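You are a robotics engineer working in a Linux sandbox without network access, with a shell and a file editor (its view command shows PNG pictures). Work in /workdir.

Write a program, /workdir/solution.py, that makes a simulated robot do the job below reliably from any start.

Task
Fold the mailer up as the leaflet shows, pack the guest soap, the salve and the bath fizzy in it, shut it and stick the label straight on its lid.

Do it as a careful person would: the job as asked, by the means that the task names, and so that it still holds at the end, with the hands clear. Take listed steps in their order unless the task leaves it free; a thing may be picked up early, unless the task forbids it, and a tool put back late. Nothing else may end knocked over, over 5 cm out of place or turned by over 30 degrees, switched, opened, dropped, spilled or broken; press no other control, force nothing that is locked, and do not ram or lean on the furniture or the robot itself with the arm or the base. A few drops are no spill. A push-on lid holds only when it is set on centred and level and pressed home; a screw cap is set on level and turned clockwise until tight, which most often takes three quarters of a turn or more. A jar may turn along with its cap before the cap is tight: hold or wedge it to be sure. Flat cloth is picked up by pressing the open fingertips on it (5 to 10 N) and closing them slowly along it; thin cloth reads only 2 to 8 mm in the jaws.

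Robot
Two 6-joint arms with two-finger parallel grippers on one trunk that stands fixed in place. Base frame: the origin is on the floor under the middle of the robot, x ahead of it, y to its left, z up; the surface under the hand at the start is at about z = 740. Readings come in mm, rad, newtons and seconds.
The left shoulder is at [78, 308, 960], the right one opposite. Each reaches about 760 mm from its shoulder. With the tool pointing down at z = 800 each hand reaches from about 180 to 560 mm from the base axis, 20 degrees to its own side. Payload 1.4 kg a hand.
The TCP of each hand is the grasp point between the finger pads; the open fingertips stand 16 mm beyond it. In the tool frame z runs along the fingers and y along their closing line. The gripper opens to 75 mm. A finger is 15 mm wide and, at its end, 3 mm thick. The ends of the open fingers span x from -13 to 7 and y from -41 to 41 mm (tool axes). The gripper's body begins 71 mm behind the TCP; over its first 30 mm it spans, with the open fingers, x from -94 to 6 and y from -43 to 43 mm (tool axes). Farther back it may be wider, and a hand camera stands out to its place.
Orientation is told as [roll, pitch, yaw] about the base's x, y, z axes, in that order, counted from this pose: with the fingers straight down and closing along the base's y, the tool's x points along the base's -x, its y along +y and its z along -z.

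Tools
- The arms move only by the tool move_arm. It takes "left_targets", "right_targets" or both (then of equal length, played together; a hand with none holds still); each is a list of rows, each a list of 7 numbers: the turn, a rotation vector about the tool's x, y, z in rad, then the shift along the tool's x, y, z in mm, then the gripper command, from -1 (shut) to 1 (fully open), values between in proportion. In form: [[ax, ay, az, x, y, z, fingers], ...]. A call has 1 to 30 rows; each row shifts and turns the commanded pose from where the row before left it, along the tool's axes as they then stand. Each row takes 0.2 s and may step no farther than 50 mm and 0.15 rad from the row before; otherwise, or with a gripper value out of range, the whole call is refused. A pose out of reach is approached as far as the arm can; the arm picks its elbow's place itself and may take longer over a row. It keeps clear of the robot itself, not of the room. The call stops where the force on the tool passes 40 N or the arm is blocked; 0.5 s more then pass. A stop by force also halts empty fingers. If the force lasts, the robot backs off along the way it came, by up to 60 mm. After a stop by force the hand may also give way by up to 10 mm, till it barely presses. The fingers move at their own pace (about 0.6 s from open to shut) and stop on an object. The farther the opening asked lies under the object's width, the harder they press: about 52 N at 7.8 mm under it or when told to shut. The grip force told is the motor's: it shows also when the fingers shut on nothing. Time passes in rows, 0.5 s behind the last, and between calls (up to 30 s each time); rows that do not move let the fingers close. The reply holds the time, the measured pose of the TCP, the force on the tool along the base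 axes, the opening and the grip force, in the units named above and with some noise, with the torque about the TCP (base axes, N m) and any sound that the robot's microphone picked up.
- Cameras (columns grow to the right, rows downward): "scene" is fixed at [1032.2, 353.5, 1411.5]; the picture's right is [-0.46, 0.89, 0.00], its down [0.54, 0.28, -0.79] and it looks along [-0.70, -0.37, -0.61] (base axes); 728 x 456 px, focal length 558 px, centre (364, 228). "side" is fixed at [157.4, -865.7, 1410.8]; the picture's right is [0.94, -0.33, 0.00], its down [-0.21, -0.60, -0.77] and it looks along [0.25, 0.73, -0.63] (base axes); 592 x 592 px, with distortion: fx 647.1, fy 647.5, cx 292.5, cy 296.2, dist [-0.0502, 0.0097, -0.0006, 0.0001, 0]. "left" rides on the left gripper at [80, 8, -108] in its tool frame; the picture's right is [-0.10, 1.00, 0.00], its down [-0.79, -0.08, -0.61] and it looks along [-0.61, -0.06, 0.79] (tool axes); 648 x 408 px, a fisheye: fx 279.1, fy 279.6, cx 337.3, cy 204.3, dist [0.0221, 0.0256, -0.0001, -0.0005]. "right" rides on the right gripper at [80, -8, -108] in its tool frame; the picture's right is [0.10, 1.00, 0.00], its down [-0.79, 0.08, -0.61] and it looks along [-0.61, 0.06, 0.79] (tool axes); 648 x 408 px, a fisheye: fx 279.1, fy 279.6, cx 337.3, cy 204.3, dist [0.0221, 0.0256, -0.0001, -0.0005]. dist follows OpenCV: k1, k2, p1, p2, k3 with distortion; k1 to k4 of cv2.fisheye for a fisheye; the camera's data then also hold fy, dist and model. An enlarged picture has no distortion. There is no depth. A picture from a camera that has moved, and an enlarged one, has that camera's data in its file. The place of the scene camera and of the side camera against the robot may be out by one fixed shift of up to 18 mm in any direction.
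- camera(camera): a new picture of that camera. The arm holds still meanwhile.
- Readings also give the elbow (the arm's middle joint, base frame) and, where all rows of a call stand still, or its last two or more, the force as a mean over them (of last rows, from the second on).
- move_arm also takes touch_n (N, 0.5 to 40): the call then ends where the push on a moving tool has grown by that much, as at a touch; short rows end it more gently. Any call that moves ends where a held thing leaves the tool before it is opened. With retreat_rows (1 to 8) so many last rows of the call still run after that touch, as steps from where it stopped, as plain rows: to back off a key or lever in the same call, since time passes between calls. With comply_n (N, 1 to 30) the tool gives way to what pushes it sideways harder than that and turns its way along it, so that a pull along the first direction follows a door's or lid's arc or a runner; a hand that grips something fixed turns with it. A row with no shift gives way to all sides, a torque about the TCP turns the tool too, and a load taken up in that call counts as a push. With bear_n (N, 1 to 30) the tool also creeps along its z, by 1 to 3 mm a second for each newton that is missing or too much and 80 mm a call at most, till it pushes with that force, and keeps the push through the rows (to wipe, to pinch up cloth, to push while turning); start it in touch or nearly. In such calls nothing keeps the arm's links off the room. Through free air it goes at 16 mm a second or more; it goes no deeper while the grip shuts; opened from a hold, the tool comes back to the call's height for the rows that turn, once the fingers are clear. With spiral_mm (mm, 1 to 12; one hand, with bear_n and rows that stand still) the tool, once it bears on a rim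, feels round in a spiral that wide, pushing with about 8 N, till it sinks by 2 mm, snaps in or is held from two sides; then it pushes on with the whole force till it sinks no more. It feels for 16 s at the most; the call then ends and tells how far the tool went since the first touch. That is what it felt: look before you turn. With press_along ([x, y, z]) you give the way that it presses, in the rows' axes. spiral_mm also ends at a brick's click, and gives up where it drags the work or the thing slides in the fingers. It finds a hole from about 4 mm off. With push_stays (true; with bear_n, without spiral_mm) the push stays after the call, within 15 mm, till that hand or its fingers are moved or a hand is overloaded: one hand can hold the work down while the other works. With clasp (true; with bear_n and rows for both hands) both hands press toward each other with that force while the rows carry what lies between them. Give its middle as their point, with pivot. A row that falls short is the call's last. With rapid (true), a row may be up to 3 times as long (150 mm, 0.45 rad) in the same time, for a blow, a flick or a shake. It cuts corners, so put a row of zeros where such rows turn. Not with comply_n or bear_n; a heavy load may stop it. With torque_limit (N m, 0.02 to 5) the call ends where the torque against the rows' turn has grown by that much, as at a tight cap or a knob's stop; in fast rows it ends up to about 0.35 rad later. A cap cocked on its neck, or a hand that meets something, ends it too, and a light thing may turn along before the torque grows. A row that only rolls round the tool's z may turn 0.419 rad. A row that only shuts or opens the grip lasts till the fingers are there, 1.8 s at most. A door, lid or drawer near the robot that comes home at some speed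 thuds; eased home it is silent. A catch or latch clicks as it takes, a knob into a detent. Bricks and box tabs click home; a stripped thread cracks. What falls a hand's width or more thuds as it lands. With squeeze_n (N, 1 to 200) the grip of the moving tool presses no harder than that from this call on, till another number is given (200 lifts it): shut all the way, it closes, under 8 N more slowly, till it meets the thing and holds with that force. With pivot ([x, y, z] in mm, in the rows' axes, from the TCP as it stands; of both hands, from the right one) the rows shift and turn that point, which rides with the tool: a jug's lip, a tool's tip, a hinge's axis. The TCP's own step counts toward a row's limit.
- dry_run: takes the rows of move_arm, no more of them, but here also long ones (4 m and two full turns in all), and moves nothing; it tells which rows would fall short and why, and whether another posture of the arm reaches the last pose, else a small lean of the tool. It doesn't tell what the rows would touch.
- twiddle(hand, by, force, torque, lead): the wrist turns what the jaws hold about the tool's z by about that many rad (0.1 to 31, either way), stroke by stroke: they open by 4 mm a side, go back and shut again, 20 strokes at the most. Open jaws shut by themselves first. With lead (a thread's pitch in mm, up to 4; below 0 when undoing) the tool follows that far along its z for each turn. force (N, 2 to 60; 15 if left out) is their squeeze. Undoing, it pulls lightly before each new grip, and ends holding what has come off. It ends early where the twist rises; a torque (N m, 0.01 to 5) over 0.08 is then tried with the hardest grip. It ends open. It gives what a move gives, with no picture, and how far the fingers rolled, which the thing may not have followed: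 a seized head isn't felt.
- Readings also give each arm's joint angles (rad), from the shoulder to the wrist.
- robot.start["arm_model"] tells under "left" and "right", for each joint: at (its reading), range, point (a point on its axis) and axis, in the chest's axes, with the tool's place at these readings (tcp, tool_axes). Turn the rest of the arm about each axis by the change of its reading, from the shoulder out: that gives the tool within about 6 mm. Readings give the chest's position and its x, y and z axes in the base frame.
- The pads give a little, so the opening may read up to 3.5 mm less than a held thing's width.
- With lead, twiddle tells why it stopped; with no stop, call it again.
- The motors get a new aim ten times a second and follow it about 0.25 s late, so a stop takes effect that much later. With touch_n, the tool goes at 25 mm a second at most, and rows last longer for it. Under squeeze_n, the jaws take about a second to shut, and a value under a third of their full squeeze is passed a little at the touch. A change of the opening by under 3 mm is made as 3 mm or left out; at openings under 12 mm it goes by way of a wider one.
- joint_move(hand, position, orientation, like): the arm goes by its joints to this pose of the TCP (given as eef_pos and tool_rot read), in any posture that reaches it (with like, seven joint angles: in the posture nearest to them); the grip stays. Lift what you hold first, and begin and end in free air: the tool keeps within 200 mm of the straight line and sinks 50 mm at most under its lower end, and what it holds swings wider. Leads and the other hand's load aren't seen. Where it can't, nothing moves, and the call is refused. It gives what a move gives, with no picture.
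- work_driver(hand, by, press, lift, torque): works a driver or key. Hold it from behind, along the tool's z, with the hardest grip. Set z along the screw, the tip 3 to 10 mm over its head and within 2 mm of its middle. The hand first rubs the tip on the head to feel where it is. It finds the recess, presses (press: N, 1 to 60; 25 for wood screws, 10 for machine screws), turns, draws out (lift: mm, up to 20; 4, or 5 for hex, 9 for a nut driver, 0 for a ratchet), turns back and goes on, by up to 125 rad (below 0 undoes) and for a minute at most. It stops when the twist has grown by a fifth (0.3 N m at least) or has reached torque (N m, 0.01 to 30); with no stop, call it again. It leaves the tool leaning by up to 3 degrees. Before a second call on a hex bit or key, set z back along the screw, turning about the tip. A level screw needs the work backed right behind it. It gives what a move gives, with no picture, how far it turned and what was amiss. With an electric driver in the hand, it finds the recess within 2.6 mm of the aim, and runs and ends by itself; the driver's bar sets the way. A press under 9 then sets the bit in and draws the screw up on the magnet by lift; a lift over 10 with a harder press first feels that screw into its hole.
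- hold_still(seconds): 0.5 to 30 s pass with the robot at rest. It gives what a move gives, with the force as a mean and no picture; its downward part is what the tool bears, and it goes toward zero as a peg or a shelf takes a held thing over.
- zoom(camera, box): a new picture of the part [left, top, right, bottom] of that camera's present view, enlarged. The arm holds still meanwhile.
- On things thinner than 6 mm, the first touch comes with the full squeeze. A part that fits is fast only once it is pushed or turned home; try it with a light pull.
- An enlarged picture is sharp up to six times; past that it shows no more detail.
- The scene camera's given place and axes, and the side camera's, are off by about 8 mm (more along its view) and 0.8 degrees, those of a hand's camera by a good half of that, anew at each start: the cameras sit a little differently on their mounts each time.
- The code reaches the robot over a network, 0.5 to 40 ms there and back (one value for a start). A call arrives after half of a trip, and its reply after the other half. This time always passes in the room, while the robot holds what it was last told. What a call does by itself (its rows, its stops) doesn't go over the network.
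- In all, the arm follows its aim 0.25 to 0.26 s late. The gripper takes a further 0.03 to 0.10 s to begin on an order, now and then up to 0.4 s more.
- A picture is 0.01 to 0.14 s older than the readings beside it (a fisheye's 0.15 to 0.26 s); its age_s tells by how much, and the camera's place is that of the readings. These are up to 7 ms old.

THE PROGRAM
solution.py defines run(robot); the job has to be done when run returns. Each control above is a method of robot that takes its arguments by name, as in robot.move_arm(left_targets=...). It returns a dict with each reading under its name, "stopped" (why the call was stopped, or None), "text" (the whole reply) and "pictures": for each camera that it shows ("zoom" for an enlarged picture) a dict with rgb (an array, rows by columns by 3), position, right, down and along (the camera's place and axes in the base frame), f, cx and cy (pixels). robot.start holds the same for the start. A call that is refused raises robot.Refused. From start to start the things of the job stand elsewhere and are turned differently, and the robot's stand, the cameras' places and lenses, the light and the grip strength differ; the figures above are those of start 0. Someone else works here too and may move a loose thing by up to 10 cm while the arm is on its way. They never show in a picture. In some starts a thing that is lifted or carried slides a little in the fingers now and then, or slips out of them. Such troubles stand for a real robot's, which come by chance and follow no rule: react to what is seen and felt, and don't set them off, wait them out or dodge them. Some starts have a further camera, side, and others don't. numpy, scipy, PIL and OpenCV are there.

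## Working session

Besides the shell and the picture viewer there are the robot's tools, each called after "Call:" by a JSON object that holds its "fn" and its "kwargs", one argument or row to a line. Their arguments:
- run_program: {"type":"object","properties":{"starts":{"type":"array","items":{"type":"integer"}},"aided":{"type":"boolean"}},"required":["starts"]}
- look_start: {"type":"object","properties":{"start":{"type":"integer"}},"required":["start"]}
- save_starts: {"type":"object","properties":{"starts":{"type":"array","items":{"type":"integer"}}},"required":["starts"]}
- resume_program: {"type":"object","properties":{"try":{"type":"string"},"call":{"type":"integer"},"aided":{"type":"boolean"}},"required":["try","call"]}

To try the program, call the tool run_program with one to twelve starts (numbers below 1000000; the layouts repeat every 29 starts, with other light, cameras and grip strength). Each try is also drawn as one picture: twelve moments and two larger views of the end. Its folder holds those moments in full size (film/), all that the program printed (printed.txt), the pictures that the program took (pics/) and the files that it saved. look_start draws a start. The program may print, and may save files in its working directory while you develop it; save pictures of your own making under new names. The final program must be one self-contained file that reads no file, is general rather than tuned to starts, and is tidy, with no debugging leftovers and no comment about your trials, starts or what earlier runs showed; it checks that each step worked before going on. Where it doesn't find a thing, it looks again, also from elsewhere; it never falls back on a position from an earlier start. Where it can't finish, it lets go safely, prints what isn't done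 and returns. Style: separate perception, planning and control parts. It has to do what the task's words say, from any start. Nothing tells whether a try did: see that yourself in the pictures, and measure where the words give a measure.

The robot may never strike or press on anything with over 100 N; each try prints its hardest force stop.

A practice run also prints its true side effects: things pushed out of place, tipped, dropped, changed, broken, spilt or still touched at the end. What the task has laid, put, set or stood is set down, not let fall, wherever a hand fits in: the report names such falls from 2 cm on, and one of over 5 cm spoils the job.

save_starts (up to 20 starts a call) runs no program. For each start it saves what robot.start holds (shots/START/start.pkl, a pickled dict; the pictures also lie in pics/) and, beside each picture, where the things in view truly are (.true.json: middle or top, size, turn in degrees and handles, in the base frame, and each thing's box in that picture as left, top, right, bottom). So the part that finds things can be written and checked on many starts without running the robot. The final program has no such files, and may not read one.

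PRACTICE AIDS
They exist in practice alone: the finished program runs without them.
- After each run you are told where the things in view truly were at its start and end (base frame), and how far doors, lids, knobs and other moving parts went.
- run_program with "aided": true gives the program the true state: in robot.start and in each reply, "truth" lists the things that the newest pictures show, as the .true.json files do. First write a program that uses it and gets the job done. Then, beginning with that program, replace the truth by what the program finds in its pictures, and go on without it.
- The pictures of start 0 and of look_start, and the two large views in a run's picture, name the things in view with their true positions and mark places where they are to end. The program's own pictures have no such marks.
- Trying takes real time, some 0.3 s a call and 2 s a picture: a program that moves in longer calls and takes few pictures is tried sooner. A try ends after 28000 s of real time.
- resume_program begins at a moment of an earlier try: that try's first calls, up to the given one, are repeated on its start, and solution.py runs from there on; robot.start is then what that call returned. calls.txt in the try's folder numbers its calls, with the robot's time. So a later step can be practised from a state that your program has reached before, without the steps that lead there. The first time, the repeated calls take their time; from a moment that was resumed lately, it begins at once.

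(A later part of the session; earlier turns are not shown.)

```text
truly, at the start (base frame, mm): mailer middle [287.0, -198.0, 741.0], turned -57.0 degrees; guest soap middle [476.0, 254.0, 757.0], turned 7.0 degrees; mailer inside top [291.0, -196.0, 743.0], turned -57.0 degrees; salve middle [449.0, 182.0, 756.0], turned -1.0 degrees; bath fizzy middle [518.0, 140.0, 756.0], turned -176.0 degrees; label middle [448.0, -500.0, 815.0], turned -82.0 degrees; body lotion bottle middle [267.0, 564.0, 842.0], turned 1.0 degrees; body lotion bottle middle [384.0, 561.0, 842.0], turned -2.0 degrees; body lotion bottle middle [327.0, 606.0, 842.0], turned 4.0 degrees; body lotion bottle middle [210.0, 606.0, 842.0], turned 7.0 degrees; body lotion bottle middle [149.0, 566.0, 842.0], turned 0.0 degrees; body wash bottle middle [385.0, 572.0, 1155.0], turned 0.0 degrees; mailer back wall middle [359.0, -151.0, 741.0], turned to -0.0 degrees (shut 90.0, open 0.0); mailer left outer wall middle [217.0, -92.0, 741.0], turned to -0.0 degrees (shut 90.0, open 0.0); mailer front wall middle [216.0, -245.0, 741.0], turned to 0.0 degrees (shut 90.0, open 0.0); body lotion bottle middle [443.0, 606.0, 842.0], turned -5.0 degrees
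truly, at the end (base frame, mm): label middle [374.0, -65.0, 799.0], turned -91.0 degrees; mailer right wall top middle [374.0, -137.0, 800.0], turned to 80.7 degrees (shut 90.0, open 0.0); mailer right front ear middle [342.0, -137.0, 770.0], turned to 89.5 degrees (shut 90.0, open 0.0); mailer right outer wall middle [374.0, -140.0, 771.0], turned to 89.6 degrees (shut 90.0, open 0.0); mailer right inner wall middle [374.0, -133.0, 772.0], turned to 98.5 degrees (shut 90.0, open 0.0); mailer right lid wing middle [374.0, -128.0, 776.0], turned to 90.8 degrees (shut 90.0, open 0.0); body lotion bottle middle [267.0, 564.0, 842.0], turned 1.0 degrees; body lotion bottle middle [384.0, 561.0, 842.0], turned -2.0 degrees; gift order tray middle [481.0, 199.0, 747.0], turned 4.0 degrees; mailer left wall top middle [375.0, 54.0, 800.0], turned to 82.1 degrees (shut 90.0, open 0.0); mailer left outer wall middle [375.0, 57.0, 771.0], turned to 89.6 degrees (shut 90.0, open 0.0); label feeder middle [486.0, -494.0, 777.0], turned -82.0 degrees; mailer left inner wall middle [375.0, 50.0, 772.0], turned to 97.1 degrees (shut 90.0, open 0.0); mailer lid middle [375.0, -42.0, 797.0], turned to 91.1 degrees (shut 90.0, open 0.0); mailer left lid wing middle [375.0, 46.0, 776.0], turned to 89.1 degrees (shut 90.0, open 0.0); body lotion bottle middle [149.0, 566.0, 842.0], turned 0.0 degrees
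truly, parts that move: mailer back wall turns from 90 (shut) to 0 (open) degrees: -0 at the start, -0 to 92.3 on the way, 91.3 at the end; mailer left outer wall turns from 90 (shut) to 0 (open) degrees: -0 at the start, -3.8 to 90.4 on the way, 89.6 at the end; mailer front wall turns from 90 (shut) to 0 (open) degrees: 0 at the start, 0 to 97.7 on the way, 89.1 at the end; mailer right front ear turns from 90 (shut) to 0 (open) degrees: -0 at the start, -0 to 159.1 on the way, 89.5 at the end; mailer right outer wall turns from 90 (shut) to 0 (open) degrees: -0 at the start, -5.3 to 90.4 on the way, 89.6 at the end; mailer right wall top turns from 90 (shut) to 0 (open) degrees: 0 at the start, -1.5 to 95.3 on the way, 80.7 at the end; mailer right inner wall turns from 90 (shut) to 0 (open) degrees: 0 at the start, -0.9 to 110.3 on the way, 98.5 at the end; mailer right back ear turns from 90 (shut) to 0 (open) degrees: 0 at the start, 0 to 131.1 on the way, 89.5 at the end
Done.

start 364: the program ran to its end; ended at 935 s after 626 calls; force stops 0; side effects: none; picture: runs/123_start364/film.png
truly, at the start (base frame, mm): mailer middle [432.0, -14.0, 741.0], turned -86.0 degrees; guest soap middle [553.0, 353.0, 757.0], turned 9.0 degrees; mailer inside top [436.0, -13.0, 743.0], turned -86.0 degrees; salve middle [527.0, 280.0, 756.0], turned 1.0 degrees; bath fizzy middle [598.0, 240.0, 756.0], turned -174.0 degrees; label middle [525.0, -378.0, 815.0], turned -122.0 degrees; body wash bottle middle [249.0, 668.0, 1155.0], turned 3.0 degrees; mailer front wall middle [347.0, -20.0, 741.0], turned to 0.0 degrees (shut 90.0, open 0.0); mailer right front ear middle [356.0, -139.0, 741.0], turned to -0.0 degrees (shut 90.0, open 0.0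); body wash bottle middle [133.0, 669.0, 1155.0], turned 0.0 degrees; mailer right outer wall middle [441.0, -141.0, 741.0], turned to -0.0 degrees (shut 90.0, open 0.0); body wash bottle middle [368.0, 668.0, 1155.0], turned -3.0 degrees; body lotion bottle middle [249.0, 666.0, 842.0], turned 0.0 degrees; body wash bottle middle [191.0, 713.0, 1155.0], turned 1.0 degrees; mailer right wall top middle [443.0, -173.0, 741.0], turned to 0.0 degrees (shut 90.0, open 0.0); body wash bottle middle [308.0, 713.0, 1155.0], turned -1.0 degrees
truly, at the end (base frame, mm): mailer middle [377.0, -5.0, 741.0], turned -90.0 degrees; label middle [373.0, -29.0, 799.0], turned -90.0 degrees; mailer right wall top middle [377.0, -100.0, 800.0], turned to 80.7 degrees (shut 90.0, open 0.0); mailer left wall top middle [377.0, 90.0, 800.0], turned to 80.6 degrees (shut 90.0, open 0.0); mailer right front ear middle [345.0, -100.0, 770.0], turned to 89.5 degrees (shut 90.0, open 0.0); mailer right outer wall middle [377.0, -104.0, 771.0], turned to 89.6 degrees (shut 90.0, open 0.0); mailer right inner wall middle [377.0, -97.0, 772.0], turned to 98.5 degrees (shut 90.0, open 0.0); mailer right lid wing middle [377.0, -92.0, 776.0], turned to 90.7 degrees (shut 90.0, open 0.0); mailer left outer wall middle [377.0, 93.0, 771.0], turned to 89.6 degrees (shut 90.0, open 0.0); mailer left inner wall middle [377.0, 86.0, 772.0], turned to 98.6 degrees (shut 90.0, open 0.0); mailer left lid wing middle [377.0, 82.0, 776.0], turned to 89.1 degrees (shut 90.0, open 0.0); label feeder middle [557.0, -399.0, 777.0], turned -122.0 degrees; gift order tray middle [559.0, 298.0, 747.0], turned 6.0 degrees; mailer lid middle [377.0, -5.0, 797.0], turned to 91.1 degrees (shut 90.0, open 0.0);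 mailer front wall middle [320.0, -5.0, 770.0], turned to 89.1 degrees (shut 90.0, open 0.0); mailer tuck flap middle [323.0, -5.0, 769.0], turned to 88.5 degrees (shut 90.0, open 0.0)
truly, parts that move: mailer front wall turns from 90 (shut) to 0 (open) degrees: 0 at the start, 0 to 89.5 on the way, 89.1 at the end; mailer right front ear turns from 90 (shut) to 0 (open) degrees: -0 at the start, -0 to 160.5 on the way, 89.5 at the end; mailer right outer wall turns from 90 (shut) to 0 (open) degrees: -0 at the start, -3.5 to 90.4 on the way, 89.6 at the end; mailer right wall top turns from 90 (shut) to 0 (open) degrees: 0 at the start, -1.2 to 97.3 on the way, 80.7 at the end; mailer left inner wall turns from 90 (shut) to 0 (open) degrees: 0 at the start, -1.4 to 109.2 on the way, 98.6 at the end; mailer right inner wall turns from 90 (shut) to 0 (open) degrees: 0 at the start, -0.7 to 109.2 on the way, 98.5 at the end; mailer left wall top turns from 90 (shut) to 0 (open) degrees: 0 at the start, -2 to 99.2 on the way, 80.6 at the end; mailer left front ear turns from 90 (shut) to 0 (open) degrees: -0 at the start, -0 to 143.4 on the way, 89.5 at the end
Done.

start 366: the program ran to its end; ended at 973 s after 639 calls; force stops 0; side effects: none; picture: runs/123_start366/film.png
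truly, at the start (base frame, mm): mailer middle [493.0, -88.0, 741.0], turned -122.0 degrees; guest soap middle [539.0, 281.0, 757.0], turned 161.0 degrees; mailer inside top [496.0, -90.0, 743.0], turned -122.0 degrees; salve middle [596.0, 334.0, 756.0], turned 153.0 degrees; bath fizzy middle [553.0, 402.0, 756.0], turned -22.0 degrees; label middle [501.0, -384.0, 815.0], turned -114.0 degrees; body lotion bottle middle [182.0, 661.0, 842.0], turned 1.0 degrees; body lotion bottle middle [299.0, 666.0, 842.0], turned 0.0 degrees; body wash bottle middle [183.0, 669.0, 1155.0], turned 0.0 degrees; body lotion bottle middle [417.0, 664.0, 842.0], turned 1.0 degrees; body lotion bottle middle [359.0, 706.0, 842.0], turned 7.0 degrees; body lotion bottle middle [124.0, 706.0, 842.0], turned 5.0 degrees; mailer right inner wall middle [390.0, -249.0, 741.0], turned to 0.0 degrees (shut 90.0, open 0.0); body wash bottle middle [418.0, 668.0, 1155.0], turned -3.0 degrees; label feeder middle [536.0, -399.0, 777.0], turned -114.0 degrees; mailer right wall top middle [407.0, -223.0, 741.0], turned to 0.0 degrees (shut 90.0, open 0.0)
truly, at the end (base frame, mm): mailer middle [378.0, -8.0, 741.0], turned -92.0 degrees; label middle [380.0, -31.0, 799.0], turned -92.0 degrees; mailer right wall top middle [376.0, -103.0, 800.0], turned to 80.7 degrees (shut 90.0, open 0.0); mailer left wall top middle [381.0, 87.0, 800.0], turned to 80.7 degrees (shut 90.0, open 0.0); mailer right outer wall middle [376.0, -106.0, 771.0], turned to 89.6 degrees (shut 90.0, open 0.0); mailer right inner wall middle [376.0, -99.0, 772.0], turned to 98.5 degrees (shut 90.0, open 0.0); mailer right lid wing middle [376.0, -94.0, 776.0], turned to 91.5 degrees (shut 90.0, open 0.0); mailer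 right back ear middle [407.0, -104.0, 769.0], turned to 89.5 degrees (shut 90.0, open 0.0); mailer left outer wall middle [381.0, 91.0, 771.0], turned to 89.6 degrees (shut 90.0, open 0.0); mailer left inner wall middle [381.0, 84.0, 772.0], turned to 98.5 degrees (shut 90.0, open 0.0); mailer left lid wing middle [381.0, 80.0, 776.0], turned to 89.0 degrees (shut 90.0, open 0.0); mailer left back ear middle [412.0, 86.0, 769.0], turned to 89.5 degrees (shut 90.0, open 0.0); label feeder middle [536.0, -399.0, 777.0], turned -114.0 degrees; gift order tray middle [560.0, 332.0, 747.0], turned 158.0 degrees; mailer lid middle [379.0, -8.0, 797.0], turned to 91.0 degrees (shut 90.0, open 0.0); mailer front wall middle [321.0, -6.0, 770.0], turned to 89.1 degrees (shut 90.0, open 0.0)
truly, parts that move: mailer right inner wall turns from 90 (shut) to 0 (open) degrees: 0 at the start, -1.3 to 109.9 on the way, 98.5 at the end; mailer right wall top turns from 90 (shut) to 0 (open) degrees: 0 at the start, -1.9 to 99 on the way, 80.7 at the end; mailer right outer wall turns from 90 (shut) to 0 (open) degrees: -0 at the start, -5.8 to 90.4 on the way, 89.6 at the end; mailer right front ear turns from 90 (shut) to 0 (open) degrees: -0 at the start, -0 to 160.4 on the way, 89.5 at the end; mailer right back ear turns from 90 (shut) to 0 (open) degrees: 0 at the start, 0 to 135.8 on the way, 89.5 at the end; mailer right lid wing turns from 90 (shut) to 0 (open) degrees: 0 at the start, -13.4 to 167.4 on the way, 91.5 at the end; mailer front wall turns from 90 (shut) to 0 (open) degrees: 0 at the start, 0 to 96.8 on the way, 89.1 at the end; mailer left front ear turns from 90 (shut) to 0 (open) degrees: -0 at the start, -0.7 to 143.1 on the way, 89.5 at the end
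Done.

start 367: the program ran to its end; ended at 929 s after 604 calls; force stops 0; side effects: none; picture: runs/123_start367/film.png
truly, at the start (base frame, mm): mailer middle [291.0, -41.0, 741.0], turned -114.0 degrees; guest soap middle [469.0, 232.0, 757.0], turned 118.0 degrees; mailer inside top [295.0, -42.0, 743.0], turned -114.0 degrees; salve middle [546.0, 232.0, 756.0], turned 110.0 degrees; bath fizzy middle [560.0, 312.0, 756.0], turned -65.0 degrees; label middle [415.0, -429.0, 815.0], turned -118.0 degrees; mailer right back ear middle [319.0, -184.0, 741.0], turned to 0.0 degrees (shut 90.0, open 0.0); mailer right outer wall middle [239.0, -157.0, 741.0], turned to -0.0 degrees (shut 90.0, open 0.0); mailer back wall middle [370.0, -76.0, 741.0], turned to -0.0 degrees (shut 90.0, open 0.0); mailer right wall top middle [226.0, -186.0, 741.0], turned to 0.0 degrees (shut 90.0, open 0.0); mailer right inner wall middle [213.0, -215.0, 741.0], turned to 0.0 degrees (shut 90.0, open 0.0); mailer right lid wing middle [402.0, -209.0, 741.0], turned to 0.0 degrees (shut 90.0, open 0.0); mailer right front ear middle [166.0, -115.0, 741.0], turned to -0.0 degrees (shut 90.0, open 0.0); mailer lid middle [446.0, -110.0, 741.0], turned to -0.0 degrees (shut 90.0, open 0.0); mailer left front ear middle [264.0, 103.0, 741.0], turned to -0.0 degrees (shut 90.0, open 0.0); mailer left inner wall middle [370.0, 134.0, 741.0], turned to 0.0 degrees (shut 90.0, open 0.0)
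truly, at the end (base frame, mm): mailer middle [390.0, -20.0, 741.0], turned -89.0 degrees; label middle [391.0, -42.0, 799.0], turned -89.0 degrees; mailer right wall top middle [392.0, -115.0, 800.0], turned to 80.6 degrees (shut 90.0, open 0.0); label feeder middle [449.0, -447.0, 777.0], turned -118.0 degrees; mailer right outer wall middle [392.0, -118.0, 771.0], turned to 89.6 degrees (shut 90.0, open 0.0); mailer right inner wall middle [391.0, -111.0, 772.0], turned to 98.6 degrees (shut 90.0, open 0.0); mailer right lid wing middle [392.0, -106.0, 776.0], turned to 91.2 degrees (shut 90.0, open 0.0); mailer left wall top middle [388.0, 75.0, 800.0], turned to 80.1 degrees (shut 90.0, open 0.0); mailer left front ear middle [356.0, 75.0, 770.0], turned to 89.5 degrees (shut 90.0, open 0.0); mailer left outer wall middle [388.0, 79.0, 771.0], turned to 89.6 degrees (shut 90.0, open 0.0); gift order tray middle [518.0, 270.0, 747.0], turned 111.0 degrees; mailer left inner wall middle [388.0, 72.0, 772.0], turned to 99.1 degrees (shut 90.0, open 0.0); mailer left lid wing middle [389.0, 68.0, 776.0], turned to 89.0 degrees (shut 90.0, open 0.0); body lotion bottle middle [267.0, 614.0, 842.0], turned 1.0 degrees; body wash bottle middle [268.0, 618.0, 1155.0], turned -3.0 degrees; mailer lid middle [390.0, -20.0, 797.0], turned to 91.1 degrees (shut 90.0, open 0.0)
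truly, parts that move: mailer right back ear turns from 90 (shut) to 0 (open) degrees: 0 at the start, 0 to 135 on the way, 89.5 at the end; mailer right outer wall turns from 90 (shut) to 0 (open) degrees: -0 at the start, -5.6 to 90.4 on the way, 89.6 at the end; mailer back wall turns from 90 (shut) to 0 (open) degrees: -0 at the start, -0 to 91.3 on the way, 91.3 at the end; mailer right wall top turns from 90 (shut) to 0 (open) degrees: 0 at the start, -1.5 to 99 on the way, 80.6 at the end; mailer right inner wall turns from 90 (shut) to 0 (open) degrees: 0 at the start, -0.9 to 109.5 on the way, 98.6 at the end; mailer right lid wing turns from 90 (shut) to 0 (open) degrees: 0 at the start, -9.8 to 167.8 on the way, 91.2 at the end; mailer right front ear turns from 90 (shut) to 0 (open) degrees: -0 at the start, -0 to 159.7 on the way, 89.5 at the end; mailer lid turns from 90 (shut) to 0 (open) degrees: -0 at the start, -0.6 to 91.1 on the way, 91.1 at the end
Done.

start 368: the program ran to its end; ended at 880 s after 584 calls; force stops 0; side effects: none; picture: runs/123_start368/film.png
truly, at the start (base frame, mm): mailer middle [368.0, -17.0, 741.0], turned -105.0 degrees; guest soap middle [515.0, 324.0, 757.0], turned -102.0 degrees; mailer inside top [372.0, -19.0, 743.0], turned -105.0 degrees; salve middle [457.0, 374.0, 756.0], turned -110.0 degrees; bath fizzy middle [394.0, 323.0, 756.0], turned 75.0 degrees; label middle [526.0, -415.0, 815.0], turned -97.0 degrees; body lotion bottle middle [249.0, 666.0, 842.0], turned 0.0 degrees; mailer right outer wall middle [335.0, -140.0, 741.0], turned to -0.0 degrees (shut 90.0, open 0.0); mailer right front ear middle [255.0, -111.0, 741.0], turned to -0.0 degrees (shut 90.0, open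 0.0); mailer right wall top middle [326.0, -172.0, 741.0], turned to 0.0 degrees (shut 90.0, open 0.0); body lotion bottle middle [132.0, 661.0, 842.0], turned 1.0 degrees; mailer front wall middle [286.0, 5.0, 741.0], turned to 0.0 degrees (shut 90.0, open 0.0); mailer right inner wall middle [318.0, -202.0, 741.0], turned to 0.0 degrees (shut 90.0, open 0.0); mailer right back ear middle [418.0, -155.0, 741.0], turned to 0.0 degrees (shut 90.0, open 0.0); mailer back wall middle [451.0, -40.0, 741.0], turned to -0.0 degrees (shut 90.0, open 0.0); body lotion bottle middle [367.0, 664.0, 842.0], turned 1.0 degrees
truly, at the end (base frame, mm): mailer middle [377.0, -11.0, 741.0], turned -91.0 degrees; label middle [374.0, -35.0, 799.0], turned -91.0 degrees; mailer right wall top middle [375.0, -107.0, 800.0], turned to 80.4 degrees (shut 90.0, open 0.0); gift order tray middle [463.0, 339.0, 747.0], turned -105.0 degrees; mailer left wall top middle [379.0, 84.0, 800.0], turned to 80.5 degrees (shut 90.0, open 0.0); mailer right outer wall middle [374.0, -110.0, 771.0], turned to 89.6 degrees (shut 90.0, open 0.0); mailer right inner wall middle [375.0, -103.0, 772.0], turned to 98.8 degrees (shut 90.0, open 0.0); mailer right lid wing middle [375.0, -98.0, 776.0], turned to 90.4 degrees (shut 90.0, open 0.0); mailer right back ear middle [405.0, -107.0, 769.0], turned to 89.5 degrees (shut 90.0, open 0.0); mailer left outer wall middle [379.0, 87.0, 771.0], turned to 89.6 degrees (shut 90.0, open 0.0); mailer left inner wall middle [379.0, 80.0, 772.0], turned to 98.7 degrees (shut 90.0, open 0.0); mailer left lid wing middle [379.0, 76.0, 776.0], turned to 89.7 degrees (shut 90.0, open 0.0); label feeder middle [564.0, -420.0, 777.0], turned -97.0 degrees; mailer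 lid middle [377.0, -11.0, 797.0], turned to 91.1 degrees (shut 90.0, open 0.0); mailer front wall middle [320.0, -10.0, 770.0], turned to 89.1 degrees (shut 90.0, open 0.0); mailer tuck flap middle [323.0, -10.0, 769.0], turned to 88.5 degrees (shut 90.0, open 0.0)
truly, parts that move: mailer right outer wall turns from 90 (shut) to 0 (open) degrees: -0 at the start, -6.7 to 90.4 on the way, 89.6 at the end; mailer right front ear turns from 90 (shut) to 0 (open) degrees: -0 at the start, -0 to 157.9 on the way, 89.5 at the end; mailer right wall top turns from 90 (shut) to 0 (open) degrees: 0 at the start, -2.1 to 93.8 on the way, 80.4 at the end; mailer front wall turns from 90 (shut) to 0 (open) degrees: 0 at the start, 0 to 96 on the way, 89.1 at the end; mailer right inner wall turns from 90 (shut) to 0 (open) degrees: 0 at the start, -1.5 to 109.2 on the way, 98.8 at the end; mailer right back ear turns from 90 (shut) to 0 (open) degrees: 0 at the start, 0 to 137.1 on the way, 89.5 at the end; mailer back wall turns from 90 (shut) to 0 (open) degrees: -0 at the start, -0 to 91.3 on the way, 91.3 at the end; mailer left front ear turns from 90 (shut) to 0 (open) degrees: -0 at the start, -0 to 144.5 on the way, 89.5 at the end
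Done.

start 369: the program ran to its end; ended at 996 s after 667 calls; force stops 0; side effects: none; picture: runs/123_start369/film.png
truly, at the start (base frame, mm): mailer middle [272.0, -73.0, 741.0], turned -116.0 degrees; guest soap middle [321.0, 335.0, 757.0], turned 75.0 degrees; mailer inside top [275.0, -75.0, 743.0], turned -116.0 degrees; salve middle [377.0, 282.0, 756.0], turned 67.0 degrees; bath fizzy middle [442.0, 330.0, 756.0], turned -108.0 degrees; label middle [431.0, -492.0, 815.0], turned -60.0 degrees; mailer back wall middle [349.0, -110.0, 741.0], turned to -0.0 degrees (shut 90.0, open 0.0); mailer right back ear middle [296.0, -218.0, 741.0], turned to 0.0 degrees (shut 90.0, open 0.0); gift order tray middle [373.0, 318.0, 747.0], turned 72.0 degrees; mailer right outer wall middle [217.0, -189.0, 741.0], turned to -0.0 degrees (shut 90.0, open 0.0); mailer left inner wall middle [354.0, 99.0, 741.0], turned to 0.0 degrees (shut 90.0, open 0.0); mailer lid middle [424.0, -147.0, 741.0], turned to -0.0 degrees (shut 90.0, open 0.0); mailer right lid wing middle [379.0, -245.0, 741.0], turned to 0.0 degrees (shut 90.0, open 0.0); mailer right wall top middle [203.0, -218.0, 741.0], turned to 0.0 degrees (shut 90.0, open 0.0); mailer left wall top middle [341.0, 71.0, 741.0], turned to 0.0 degrees (shut 90.0, open 0.0); mailer front wall middle [195.0, -37.0, 741.0], turned to 0.0 degrees (shut 90.0, open 0.0)
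truly, at the end (base frame, mm): mailer middle [405.0, 3.0, 741.0], turned -83.0 degrees; label middle [407.0, -17.0, 799.0], turned -83.0 degrees; gift order tray middle [373.0, 318.0, 747.0], turned 72.0 degrees; mailer left wall top middle [393.0, 97.0, 800.0], turned to 81.0 degrees (shut 90.0, open 0.0); mailer right wall top middle [416.0, -92.0, 800.0], turned to 81.6 degrees (shut 90.0, open 0.0); label feeder middle [464.0, -473.0, 777.0], turned -60.0 degrees; mailer left outer wall middle [393.0, 101.0, 771.0], turned to 89.6 degrees (shut 90.0, open 0.0); mailer right front ear middle [384.0, -95.0, 769.0], turned to 89.5 degrees (shut 90.0, open 0.0); mailer left inner wall middle [394.0, 94.0, 772.0], turned to 98.2 degrees (shut 90.0, open 0.0); mailer left lid wing middle [395.0, 89.0, 776.0], turned to 89.5 degrees (shut 90.0, open 0.0); mailer right outer wall middle [416.0, -95.0, 771.0], turned to 89.6 degrees (shut 90.0, open 0.0); mailer right inner wall middle [415.0, -88.0, 772.0], turned to 97.6 degrees (shut 90.0, open 0.0); mailer right lid wing middle [415.0, -83.0, 776.0], turned to 90.8 degrees (shut 90.0, open 0.0); body lotion bottle middle [334.0, 611.0, 842.0], turned -2.0 degrees; body lotion bottle middle [217.0, 614.0, 842.0], turned 1.0 degrees; body wash bottle middle [335.0, 622.0, 1155.0], turned 0.0 degrees
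truly, parts that move: mailer back wall turns from 90 (shut) to 0 (open) degrees: -0 at the start, -0 to 91.3 on the way, 91.1 at the end; mailer right back ear turns from 90 (shut) to 0 (open) degrees: 0 at the start, 0 to 137.4 on the way, 89.5 at the end; mailer right outer wall turns from 90 (shut) to 0 (open) degrees: -0 at the start, -5.9 to 90.4 on the way, 89.6 at the end; mailer left inner wall turns from 90 (shut) to 0 (open) degrees: 0 at the start, -1.3 to 106.9 on the way, 98.2 at the end; mailer lid turns from 90 (shut) to 0 (open) degrees: -0 at the start, -2.6 to 91.5 on the way, 91.3 at the end; mailer right lid wing turns from 90 (shut) to 0 (open) degrees: 0 at the start, -14.1 to 165.5 on the way, 90.8 at the end; mailer right wall top turns from 90 (shut) to 0 (open) degrees: 0 at the start, -1.6 to 98.3 on the way, 81.6 at the end; mailer left wall top turns from 90 (shut) to 0 (open) degrees: 0 at the start, -1.8 to 99.1 on the way, 81 at the end
Done.
```

```bash
cd /workdir; for d in runs/123_start*; do echo "${d#runs/123_start} $(cat $d/printed.txt | cut -c1-160)"; done
```

```text
354 Stopped because the mailer doesn't look as it should. Not done: raise its front and back walls, fold its ears and right side, fold its left side, pack the goods
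356 Done.
359 Done.
360 Done.
361 Done.
362 Done.
363 Done.
364 Done.
366 Done.
367 Done.
368 Done.
369 Done.
```

```bash
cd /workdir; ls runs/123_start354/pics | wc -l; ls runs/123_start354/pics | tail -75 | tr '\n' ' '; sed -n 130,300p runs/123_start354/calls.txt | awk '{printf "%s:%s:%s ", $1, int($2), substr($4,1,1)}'
```

```text
254
267_left.png 268_zoom.json 268_zoom.png 275_zoom.json 275_zoom.png 276_right.json 276_right.png 277_left.json 277_left.png 278_zoom.json 278_zoom.png 285_zoom.json 285_zoom.png 286_right.json 286_right.png 287_left.json 287_left.png 288_zoom.json 288_zoom.png 290_zoom.json 290_zoom.png 291_right.json 291_right.png 292_left.json 292_left.png 293_zoom.json 293_zoom.png 295_zoom.json 295_zoom.png 297_right.json 297_right.png 298_left.json 298_left.png 299_zoom.json 299_zoom.png 301_zoom.json 301_zoom.png 302_right.json 302_right.png 303_left.json 303_left.png 304_zoom.json 304_zoom.png 311_zoom.json 311_zoom.png 312_right.json 312_right.png 313_left.json 313_left.png 314_zoom.json 314_zoom.png 316_zoom.json 316_zoom.png 317_right.json 317_right.png 318_left.json 318_left.png 319_zoom.json 319_zoom.png 321_zoom.json 321_zoom.png 322_right.json 322_right.png 323_left.json 323_left.png 324_zoom.json 324_zoom.png 327_zoom.json 327_zoom.png 328_right.json 328_right.png 329_left.json 329_left.png 330_zoom.json 330_zoom.png 130:165:h 131:165:z 132:165:c 133:165:c 134:165:z 135:170:m 136:171:m 137:175:m 138:176:h 139:180:m 140:181:m 141:182:h 142:182:z 143:182:c 144:182:c 145:182:z 146:186:m 147:188:m 148:192:m 149:193:h 150:197:m 151:198:m 152:199:h 153:199:z 154:199:c 155:199:c 156:199:z 157:203:m 158:205:m 159:208:m 160:210:h 161:214:m 162:215:m 163:216:h 164:216:z 165:216:c 166:216:c 167:216:z 168:220:m 169:222:m 170:226:m 171:227:h 172:231:m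 173:232:m 174:233:h 175:233:z 176:233:c 177:233:c 178:233:z 179:237:m 180:239:m 181:243:m 182:244:h 183:248:m 184:249:m 185:250:h 186:250:z 187:250:c 188:250:c 189:250:z 190:255:m 191:256:m 192:260:m 193:261:h 194:265:m 195:266:m 196:267:h 197:267:z 198:268:c 199:268:c 200:268:z 201:271:m 202:282:m 203:284:m 204:286:m 205:287:h 206:287:z 207:287:c 208:287:c 209:287:z 210:292:m 211:296:m 212:299:h 213:304:m 214:305:m 215:306:h 216:307:m 217:308:m 218:309:m 219:316:m 220:318:m 221:323:m 222:329:h 223:331:m 224:332:m 225:335:m 226:336:m 227:338:m 228:340:m 229:344:m 230:346:m 231:347:h 232:347:z 233:347:c 234:347:c 235:347:z 236:351:m 237:353:m 238:354:h 239:357:m 240:358:h 241:358:z 242:358:c 243:358:c 244:358:z 245:370:m 246:372:m 247:377:m 248:380:m 249:381:h 250:381:z 251:381:c 252:381:c 253:381:z 254:383:h 255:383:z 256:383:c 257:383:c 258:383:z 259:392:h 260:392:z 261:392:c 262:392:c 263:392:z 264:401:h 265:401:z 266:401:c 267:401:c 268:401:z 269:410:m 270:412:m 271:414:m 272:415:m 273:416:h 274:416:z 275:416:c 276:416:c 277:416:z 278:418:h 279:418:z 280:418:c 281:418:c 282:418:z 283:427:h 284:427:z 285:427:c 286:427:c 287:427:z 288:436:h 289:436:z 290:436:c 291:436:c 292:436:z 293:446:m 294:448:m 295:450:m 296:451:m 
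```

View /workdir/runs/123_start354/film.png

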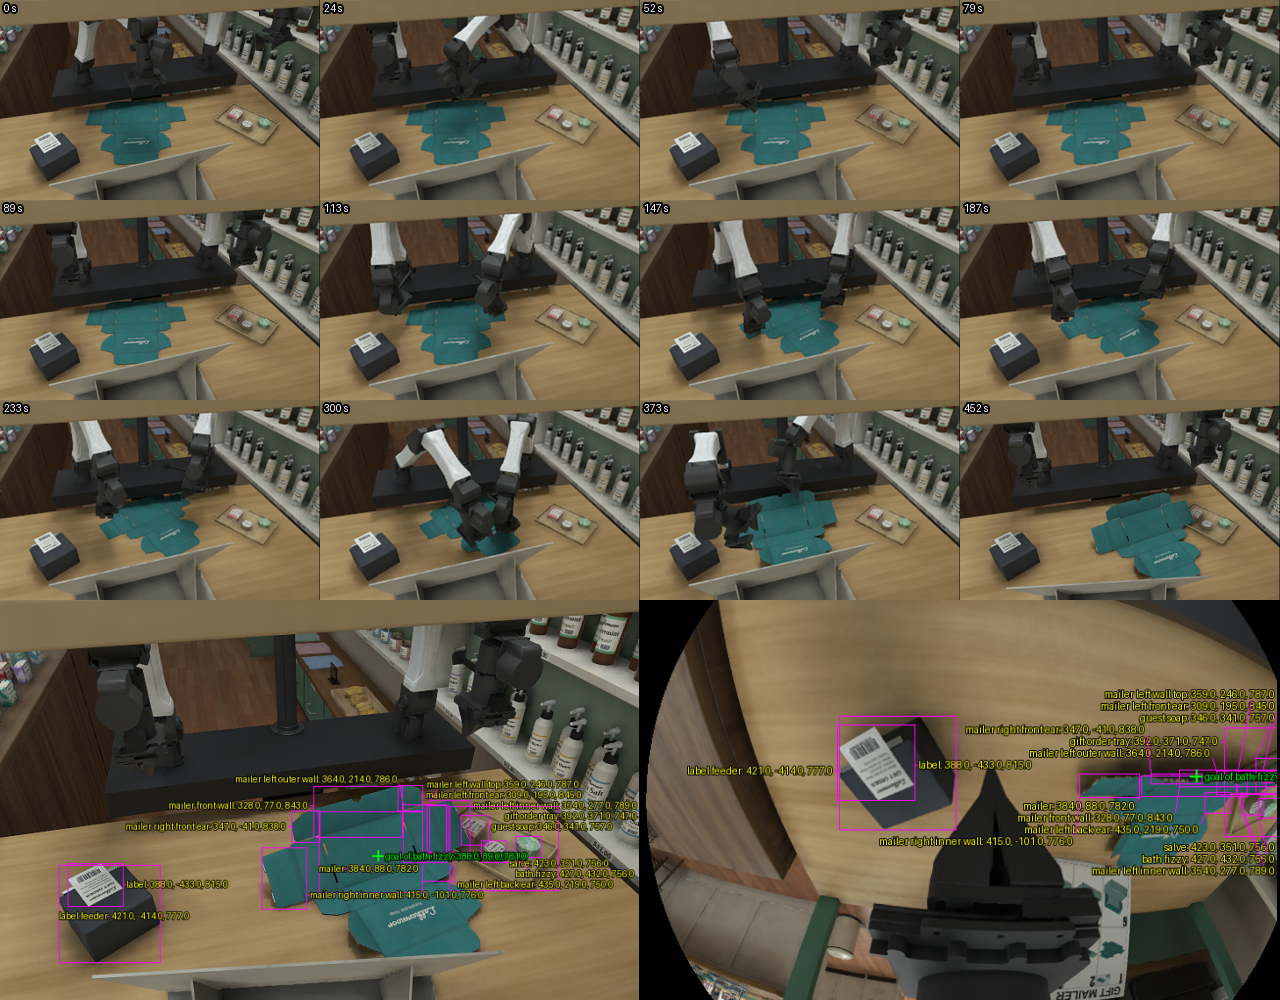

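```bash
cd /workdir && ls runs/123_start354/pics | grep png | tail -62 | head -26 | tr '\n' ' '; cat > tmp/d23.py <<'E'
from vw import *
F=sorted(glob.glob('runs/123_start354/pics/*.png'))
F=F[-40:-28]; print([f[-13:-4] for f in F])
montage([cv2.imread(f)[:,:,::-1] for f in F],4,380)
E
./py tmp/d23.py; grep -n "def catch_front_wall" -A22 src/45_folds.py; grep -n "def plan_second_heave" -A16 src/45_folds.py; grep -n "def plan_heave" -A16 src/45_folds.py
```

```text
179_left.png 180_zoom.png 189_zoom.png 190_right.png 191_left.png 192_zoom.png 202_zoom.png 203_right.png 204_left.png 205_zoom.png 214_zoom.png 215_right.png 216_left.png 217_zoom.png 226_zoom.png 227_right.png 228_left.png 229_zoom.png 236_zoom.png 237_right.png 238_left.png 239_zoom.png 265_zoom.png 266_right.png 267_left.png 268_zoom.png ['/265_zoom', '266_right', '/267_left', '/268_zoom', '/275_zoom', '276_right', '/277_left', '/278_zoom', '/285_zoom', '286_right', '/287_left', '/288_zoom']
194:def catch_front_wall():
195-    """One finger presses the raised wall down to a known height, the other goes in under its edge."""
196-    def fork(y, z, opening, lean=25):
197-        return Waypoint((66, y, z), 0, (10, -lean), opening, finger=FORWARD)
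198-
199-    return [fork(-124, 85, 65), fork(-126, 17, 48), fork(-100, 12, 44), fork(-96, 17, 24), fork(-82, 32, 8),
200-            fork(-74, 38, 0)]
201-
202-
203-def holding_front(angle, radius=36.0, opening=0.0, x=60.0, slant=34.0):
204-    """Fingers that pinch the front wall from above, their tips `radius` from its crease."""
205-    spot = np.array([x, -56.5 - radius, CARD / 2])
206-    flat = Waypoint(spot, 0, (0, -90), opening)
207-    return flat.but(pose=panel_frames({"front": angle})["front"] @ turn_about(spot, (0, 0, 1), slant) @ flat.pose)
208-
209-
210-def anchor_front_wall(angle):
211-    """The half-raised wall is held down on the table, by a hand that leans away from the lid."""
212-    return holding_front(angle, 42, 0, 66, 14).but(force=4 * DOWN)
213-
214-
215-def pushing_front_ear(wall, ear):
216-    heading, *lean = (np.interp(ear, (-25, 142), ends) for ends in ((-45, 0), (30, 20), (-5, -4)))
167:def plan_second_heave(room, hand, box, first=56):
168-    """The holds with which a hand takes the half-raised lid, bends it over, and flattens the flap again."""
169-    for least, wall, last, slant, flap in itertools.product((10, 0), range(116, 90, -4), range(76, 89, 4),
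170-                                                            range(22, 51, 4), (24, 32, 40)):
171-        start, bent, slack = (first, flap, slant), (wall, -7, slant), (last, -13, slant)
172-        stroke = for_hand(hand, leave_flap(slack) + swing_lid(bent, slack) + swing_lid(start, bent))
173-        if all(room.margin(hand, box @ step.pose) > least for step in stroke):
174-            return start, bent, slack
175-    raise Failure("the back wall can't be bent over here")
176-
177-
178-def regrip_flap(hold):
179-    """The hand turns wide open, or its lower finger would bear the lid and drag it along."""
180-    return [holding_flap(*hold, opening).but((-opening / 3, 0, 0)) for opening in (51, 51, 34, 17, 0, 0)]
181-
182-
183-def retake_flap(hold, flap):
154:def plan_heave(room, hand, box, goal, start=0, slants=range(-2, 31, 2)):
155-    """The holds with which a hand takes the lid, bends it up, lets it rest and, at `goal`, leans it back."""
156-    def option(wall, slant):
157-        rest = sprung_back(wall)
158-        spaces, holds = zip(*(best_hold(room, hand, frame, [(angle, flap, slant) for flap in flaps])
159-                              for frame, angle, flaps in ((box, start, (50, 57, 65)), (box, wall, (24, 32, 40)),
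160-                                                          (goal, rest, (25, 33)), (goal, rest - 25, (45, 52, 60)),
161-                                                          (box, wall / 2, (42,)))))
162-        return min(spaces) + wall / 3 - abs(slant) / 100, holds[:4]
163-
164-    return max(itertools.starmap(option, itertools.product(range(78, 95, 4), slants)))[1]
165-
166-
167-def plan_second_heave(room, hand, box, first=56):
168-    """The holds with which a hand takes the half-raised lid, bends it over, and flattens the flap again."""
169-    for least, wall, last, slant, flap in itertools.product((10, 0), range(116, 90, -4), range(76, 89, 4),
170-                                                            range(22, 51, 4), (24, 32, 40)):
```

View /workdir/tmp/m.png

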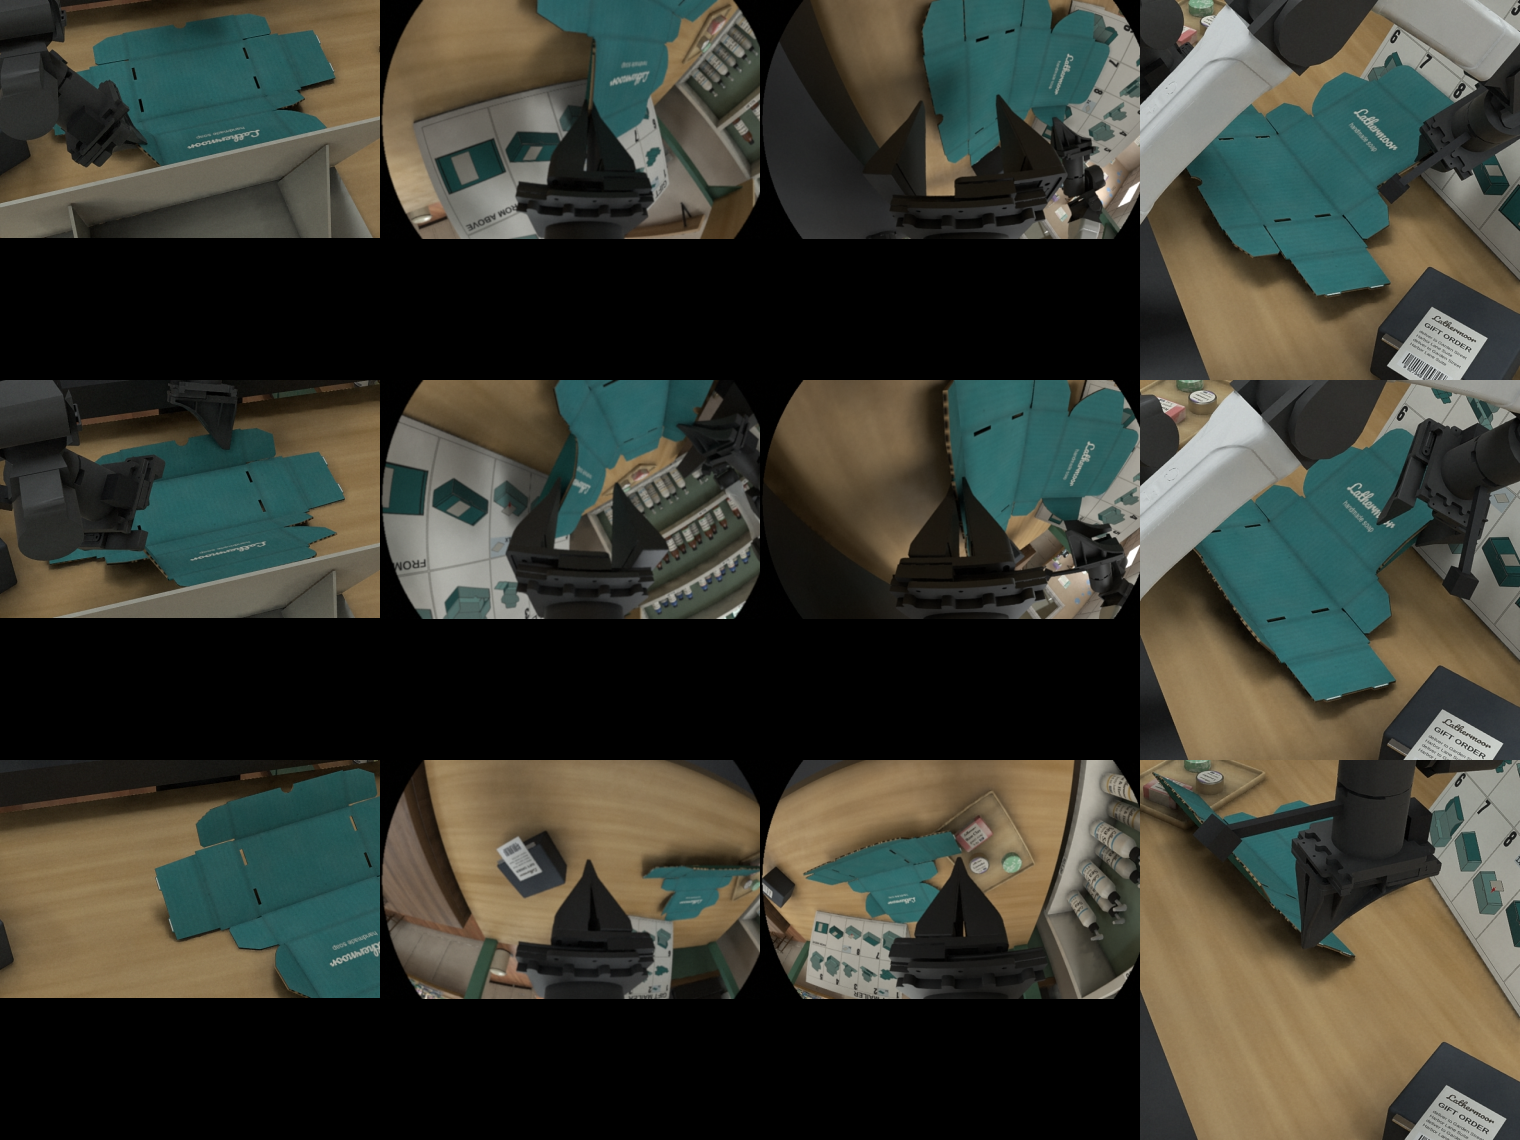

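```bash
cd /workdir && cmp solution.py tmp/solution_123.py && echo same && wc -l solution.py && python tmp/unused.py; grep -n "def set_back_wall" -A75 src/60_job.py
```

```text
same
2697 solution.py
def run
undefined {'refusal'} longest 130 lines 2697 blank runs 0
142:    def set_back_wall(self):
143-        """The right hand bends the back wall past square, and then the flap flat again."""
144-        self.go("right", 2 * [self.last["right"].but(opening=36)]
145-                + regrip_flap(plan_second_heave(self.room, "right", self.box)[0])[:1])
146-        for attempt in attempts("the lid's flap doesn't come flat again", 4):
147-            self.observe(None, "pitch", "roll", "back", "right flap")
148-            slope = self.angles["back"] - self.angles["pitch"]
149-            if attempt and self.angles["right flap"] < 8 + 3 * attempt:
150-                break
151-            start, bent, slack = plan_second_heave(self.room, "right", self.box, min(slope + 11, 56))
152-            regrip = regrip_flap(start)
153-            self.go("right", [regrip[0].but(back=45 * (attempt > 0)), *regrip])
154-            require(self.holds("right"), "the lid's flap was missed")
155-            self.go("right", swing_lid(start, bent))
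156-            self.rig.wait(SETTING_TIME)
157-            self.go("right", swing_lid(bent, slack, effort=0), 80)
158-            self.rig.wait(5 * SETTING_TIME)
159-            self.go("right", leave_flap(slack), 80)
160-            self.angles |= {"back": 58, "right flap": 6}
161-
162-    def set_front_wall(self):
163-        self.go("left", [anchor_front_wall(104)])
164-        self.rig.wait(SETTING_TIME)
165-        self.go("left", [anchor_front_wall(62)])
166-        self.leave_front_wall()
167-        self.angles |= {"pitch": 0, "roll": 0, "front": 56}
168-
169-    def walls_stand(self):
170-        return min(self.angles["front"], self.angles["back"]) > 42
171-
172-    def raise_walls(self):
173-        if self.walls_stand() and self.angles["right flap"] < 18:
174-            return
175-        hold = self.start_back_wall()
176-        _, bent, slack, leant = plan_heave(self.room, "right", self.box, self.box, hold[0], hold[2:])
177-        if slack[0] > hold[0] + 3:
178-            self.heave(hold, bent, slack)
179-            hold = slack
180-        self.catch_wall((hold[0], *slack[1:]), (hold[0] - 25, *leant[1:]))
181-        as_caught = self.box
182-        self.set_back_wall()
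183-        self.rebase(as_caught)
184-        self.set_front_wall()
185-        self.observe("left", "front", "back")
186-        require(self.walls_stand(), "the front and back walls don't stay up")
187-
188-    def take_front_wall(self):
189-        wall = self.angles["front"]
190-        around = holding_front(max(wall, 68), opening=36)
191-        around = around.but(holding_front(wall).pose[:3, 3] - around.pose[:3, 3])
192-        self.do("left", [around.but((0, -4, 0), back=45), around.but((0, -4, 0)), around.but(opening=0.0)])
193-        require(self.holds("left"), "the front wall was missed")
194-        self.go("left", [holding_front(100).but((0, 0, 5)), holding_front(90).but(force=2 * DOWN)])
195-        self.angles["front"] = 88
196-        self.observe()
197-
198-    def leave_front_wall(self):
199-        held = self.last["left"].but(force=np.zeros(3))
200-        self.go("left", [held] + [held.but((0, -4, 0), back, opening=44) for back in (0, 40)], 80)
201-
202-    def turn_ear_in(self, hand, wall, degrees):
203-        self.line_up(hand, fold_ear(wall, self.angles[wall], degrees)[0][0], "back")
204-        push, leave = fold_ear(wall, self.angles[wall], degrees)
205-        self.go(hand, push)
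206-        self.rig.wait(SETTING_TIME)
207-        self.go(hand, leave, 80)
208-        self.angles[f"{hand} {wall} ear"] = sprung_back(degrees)
209-
210-    def press_ears(self):
211-        """The right hand bears down on both right ears, and so holds both walls up."""
212-        self.line_up("right", stand_back_wall(52)[0], "back", "lid")
213-        slack, more = self.angles["back"], 0.0
214-        for attempt in attempts("the back wall doesn't stand up straight", 4):
215-            stroke = stand_back_wall(slack, more)
216-            self.go("right", stroke[:2])
217-            self.go("right", stroke[2:], 30)
```

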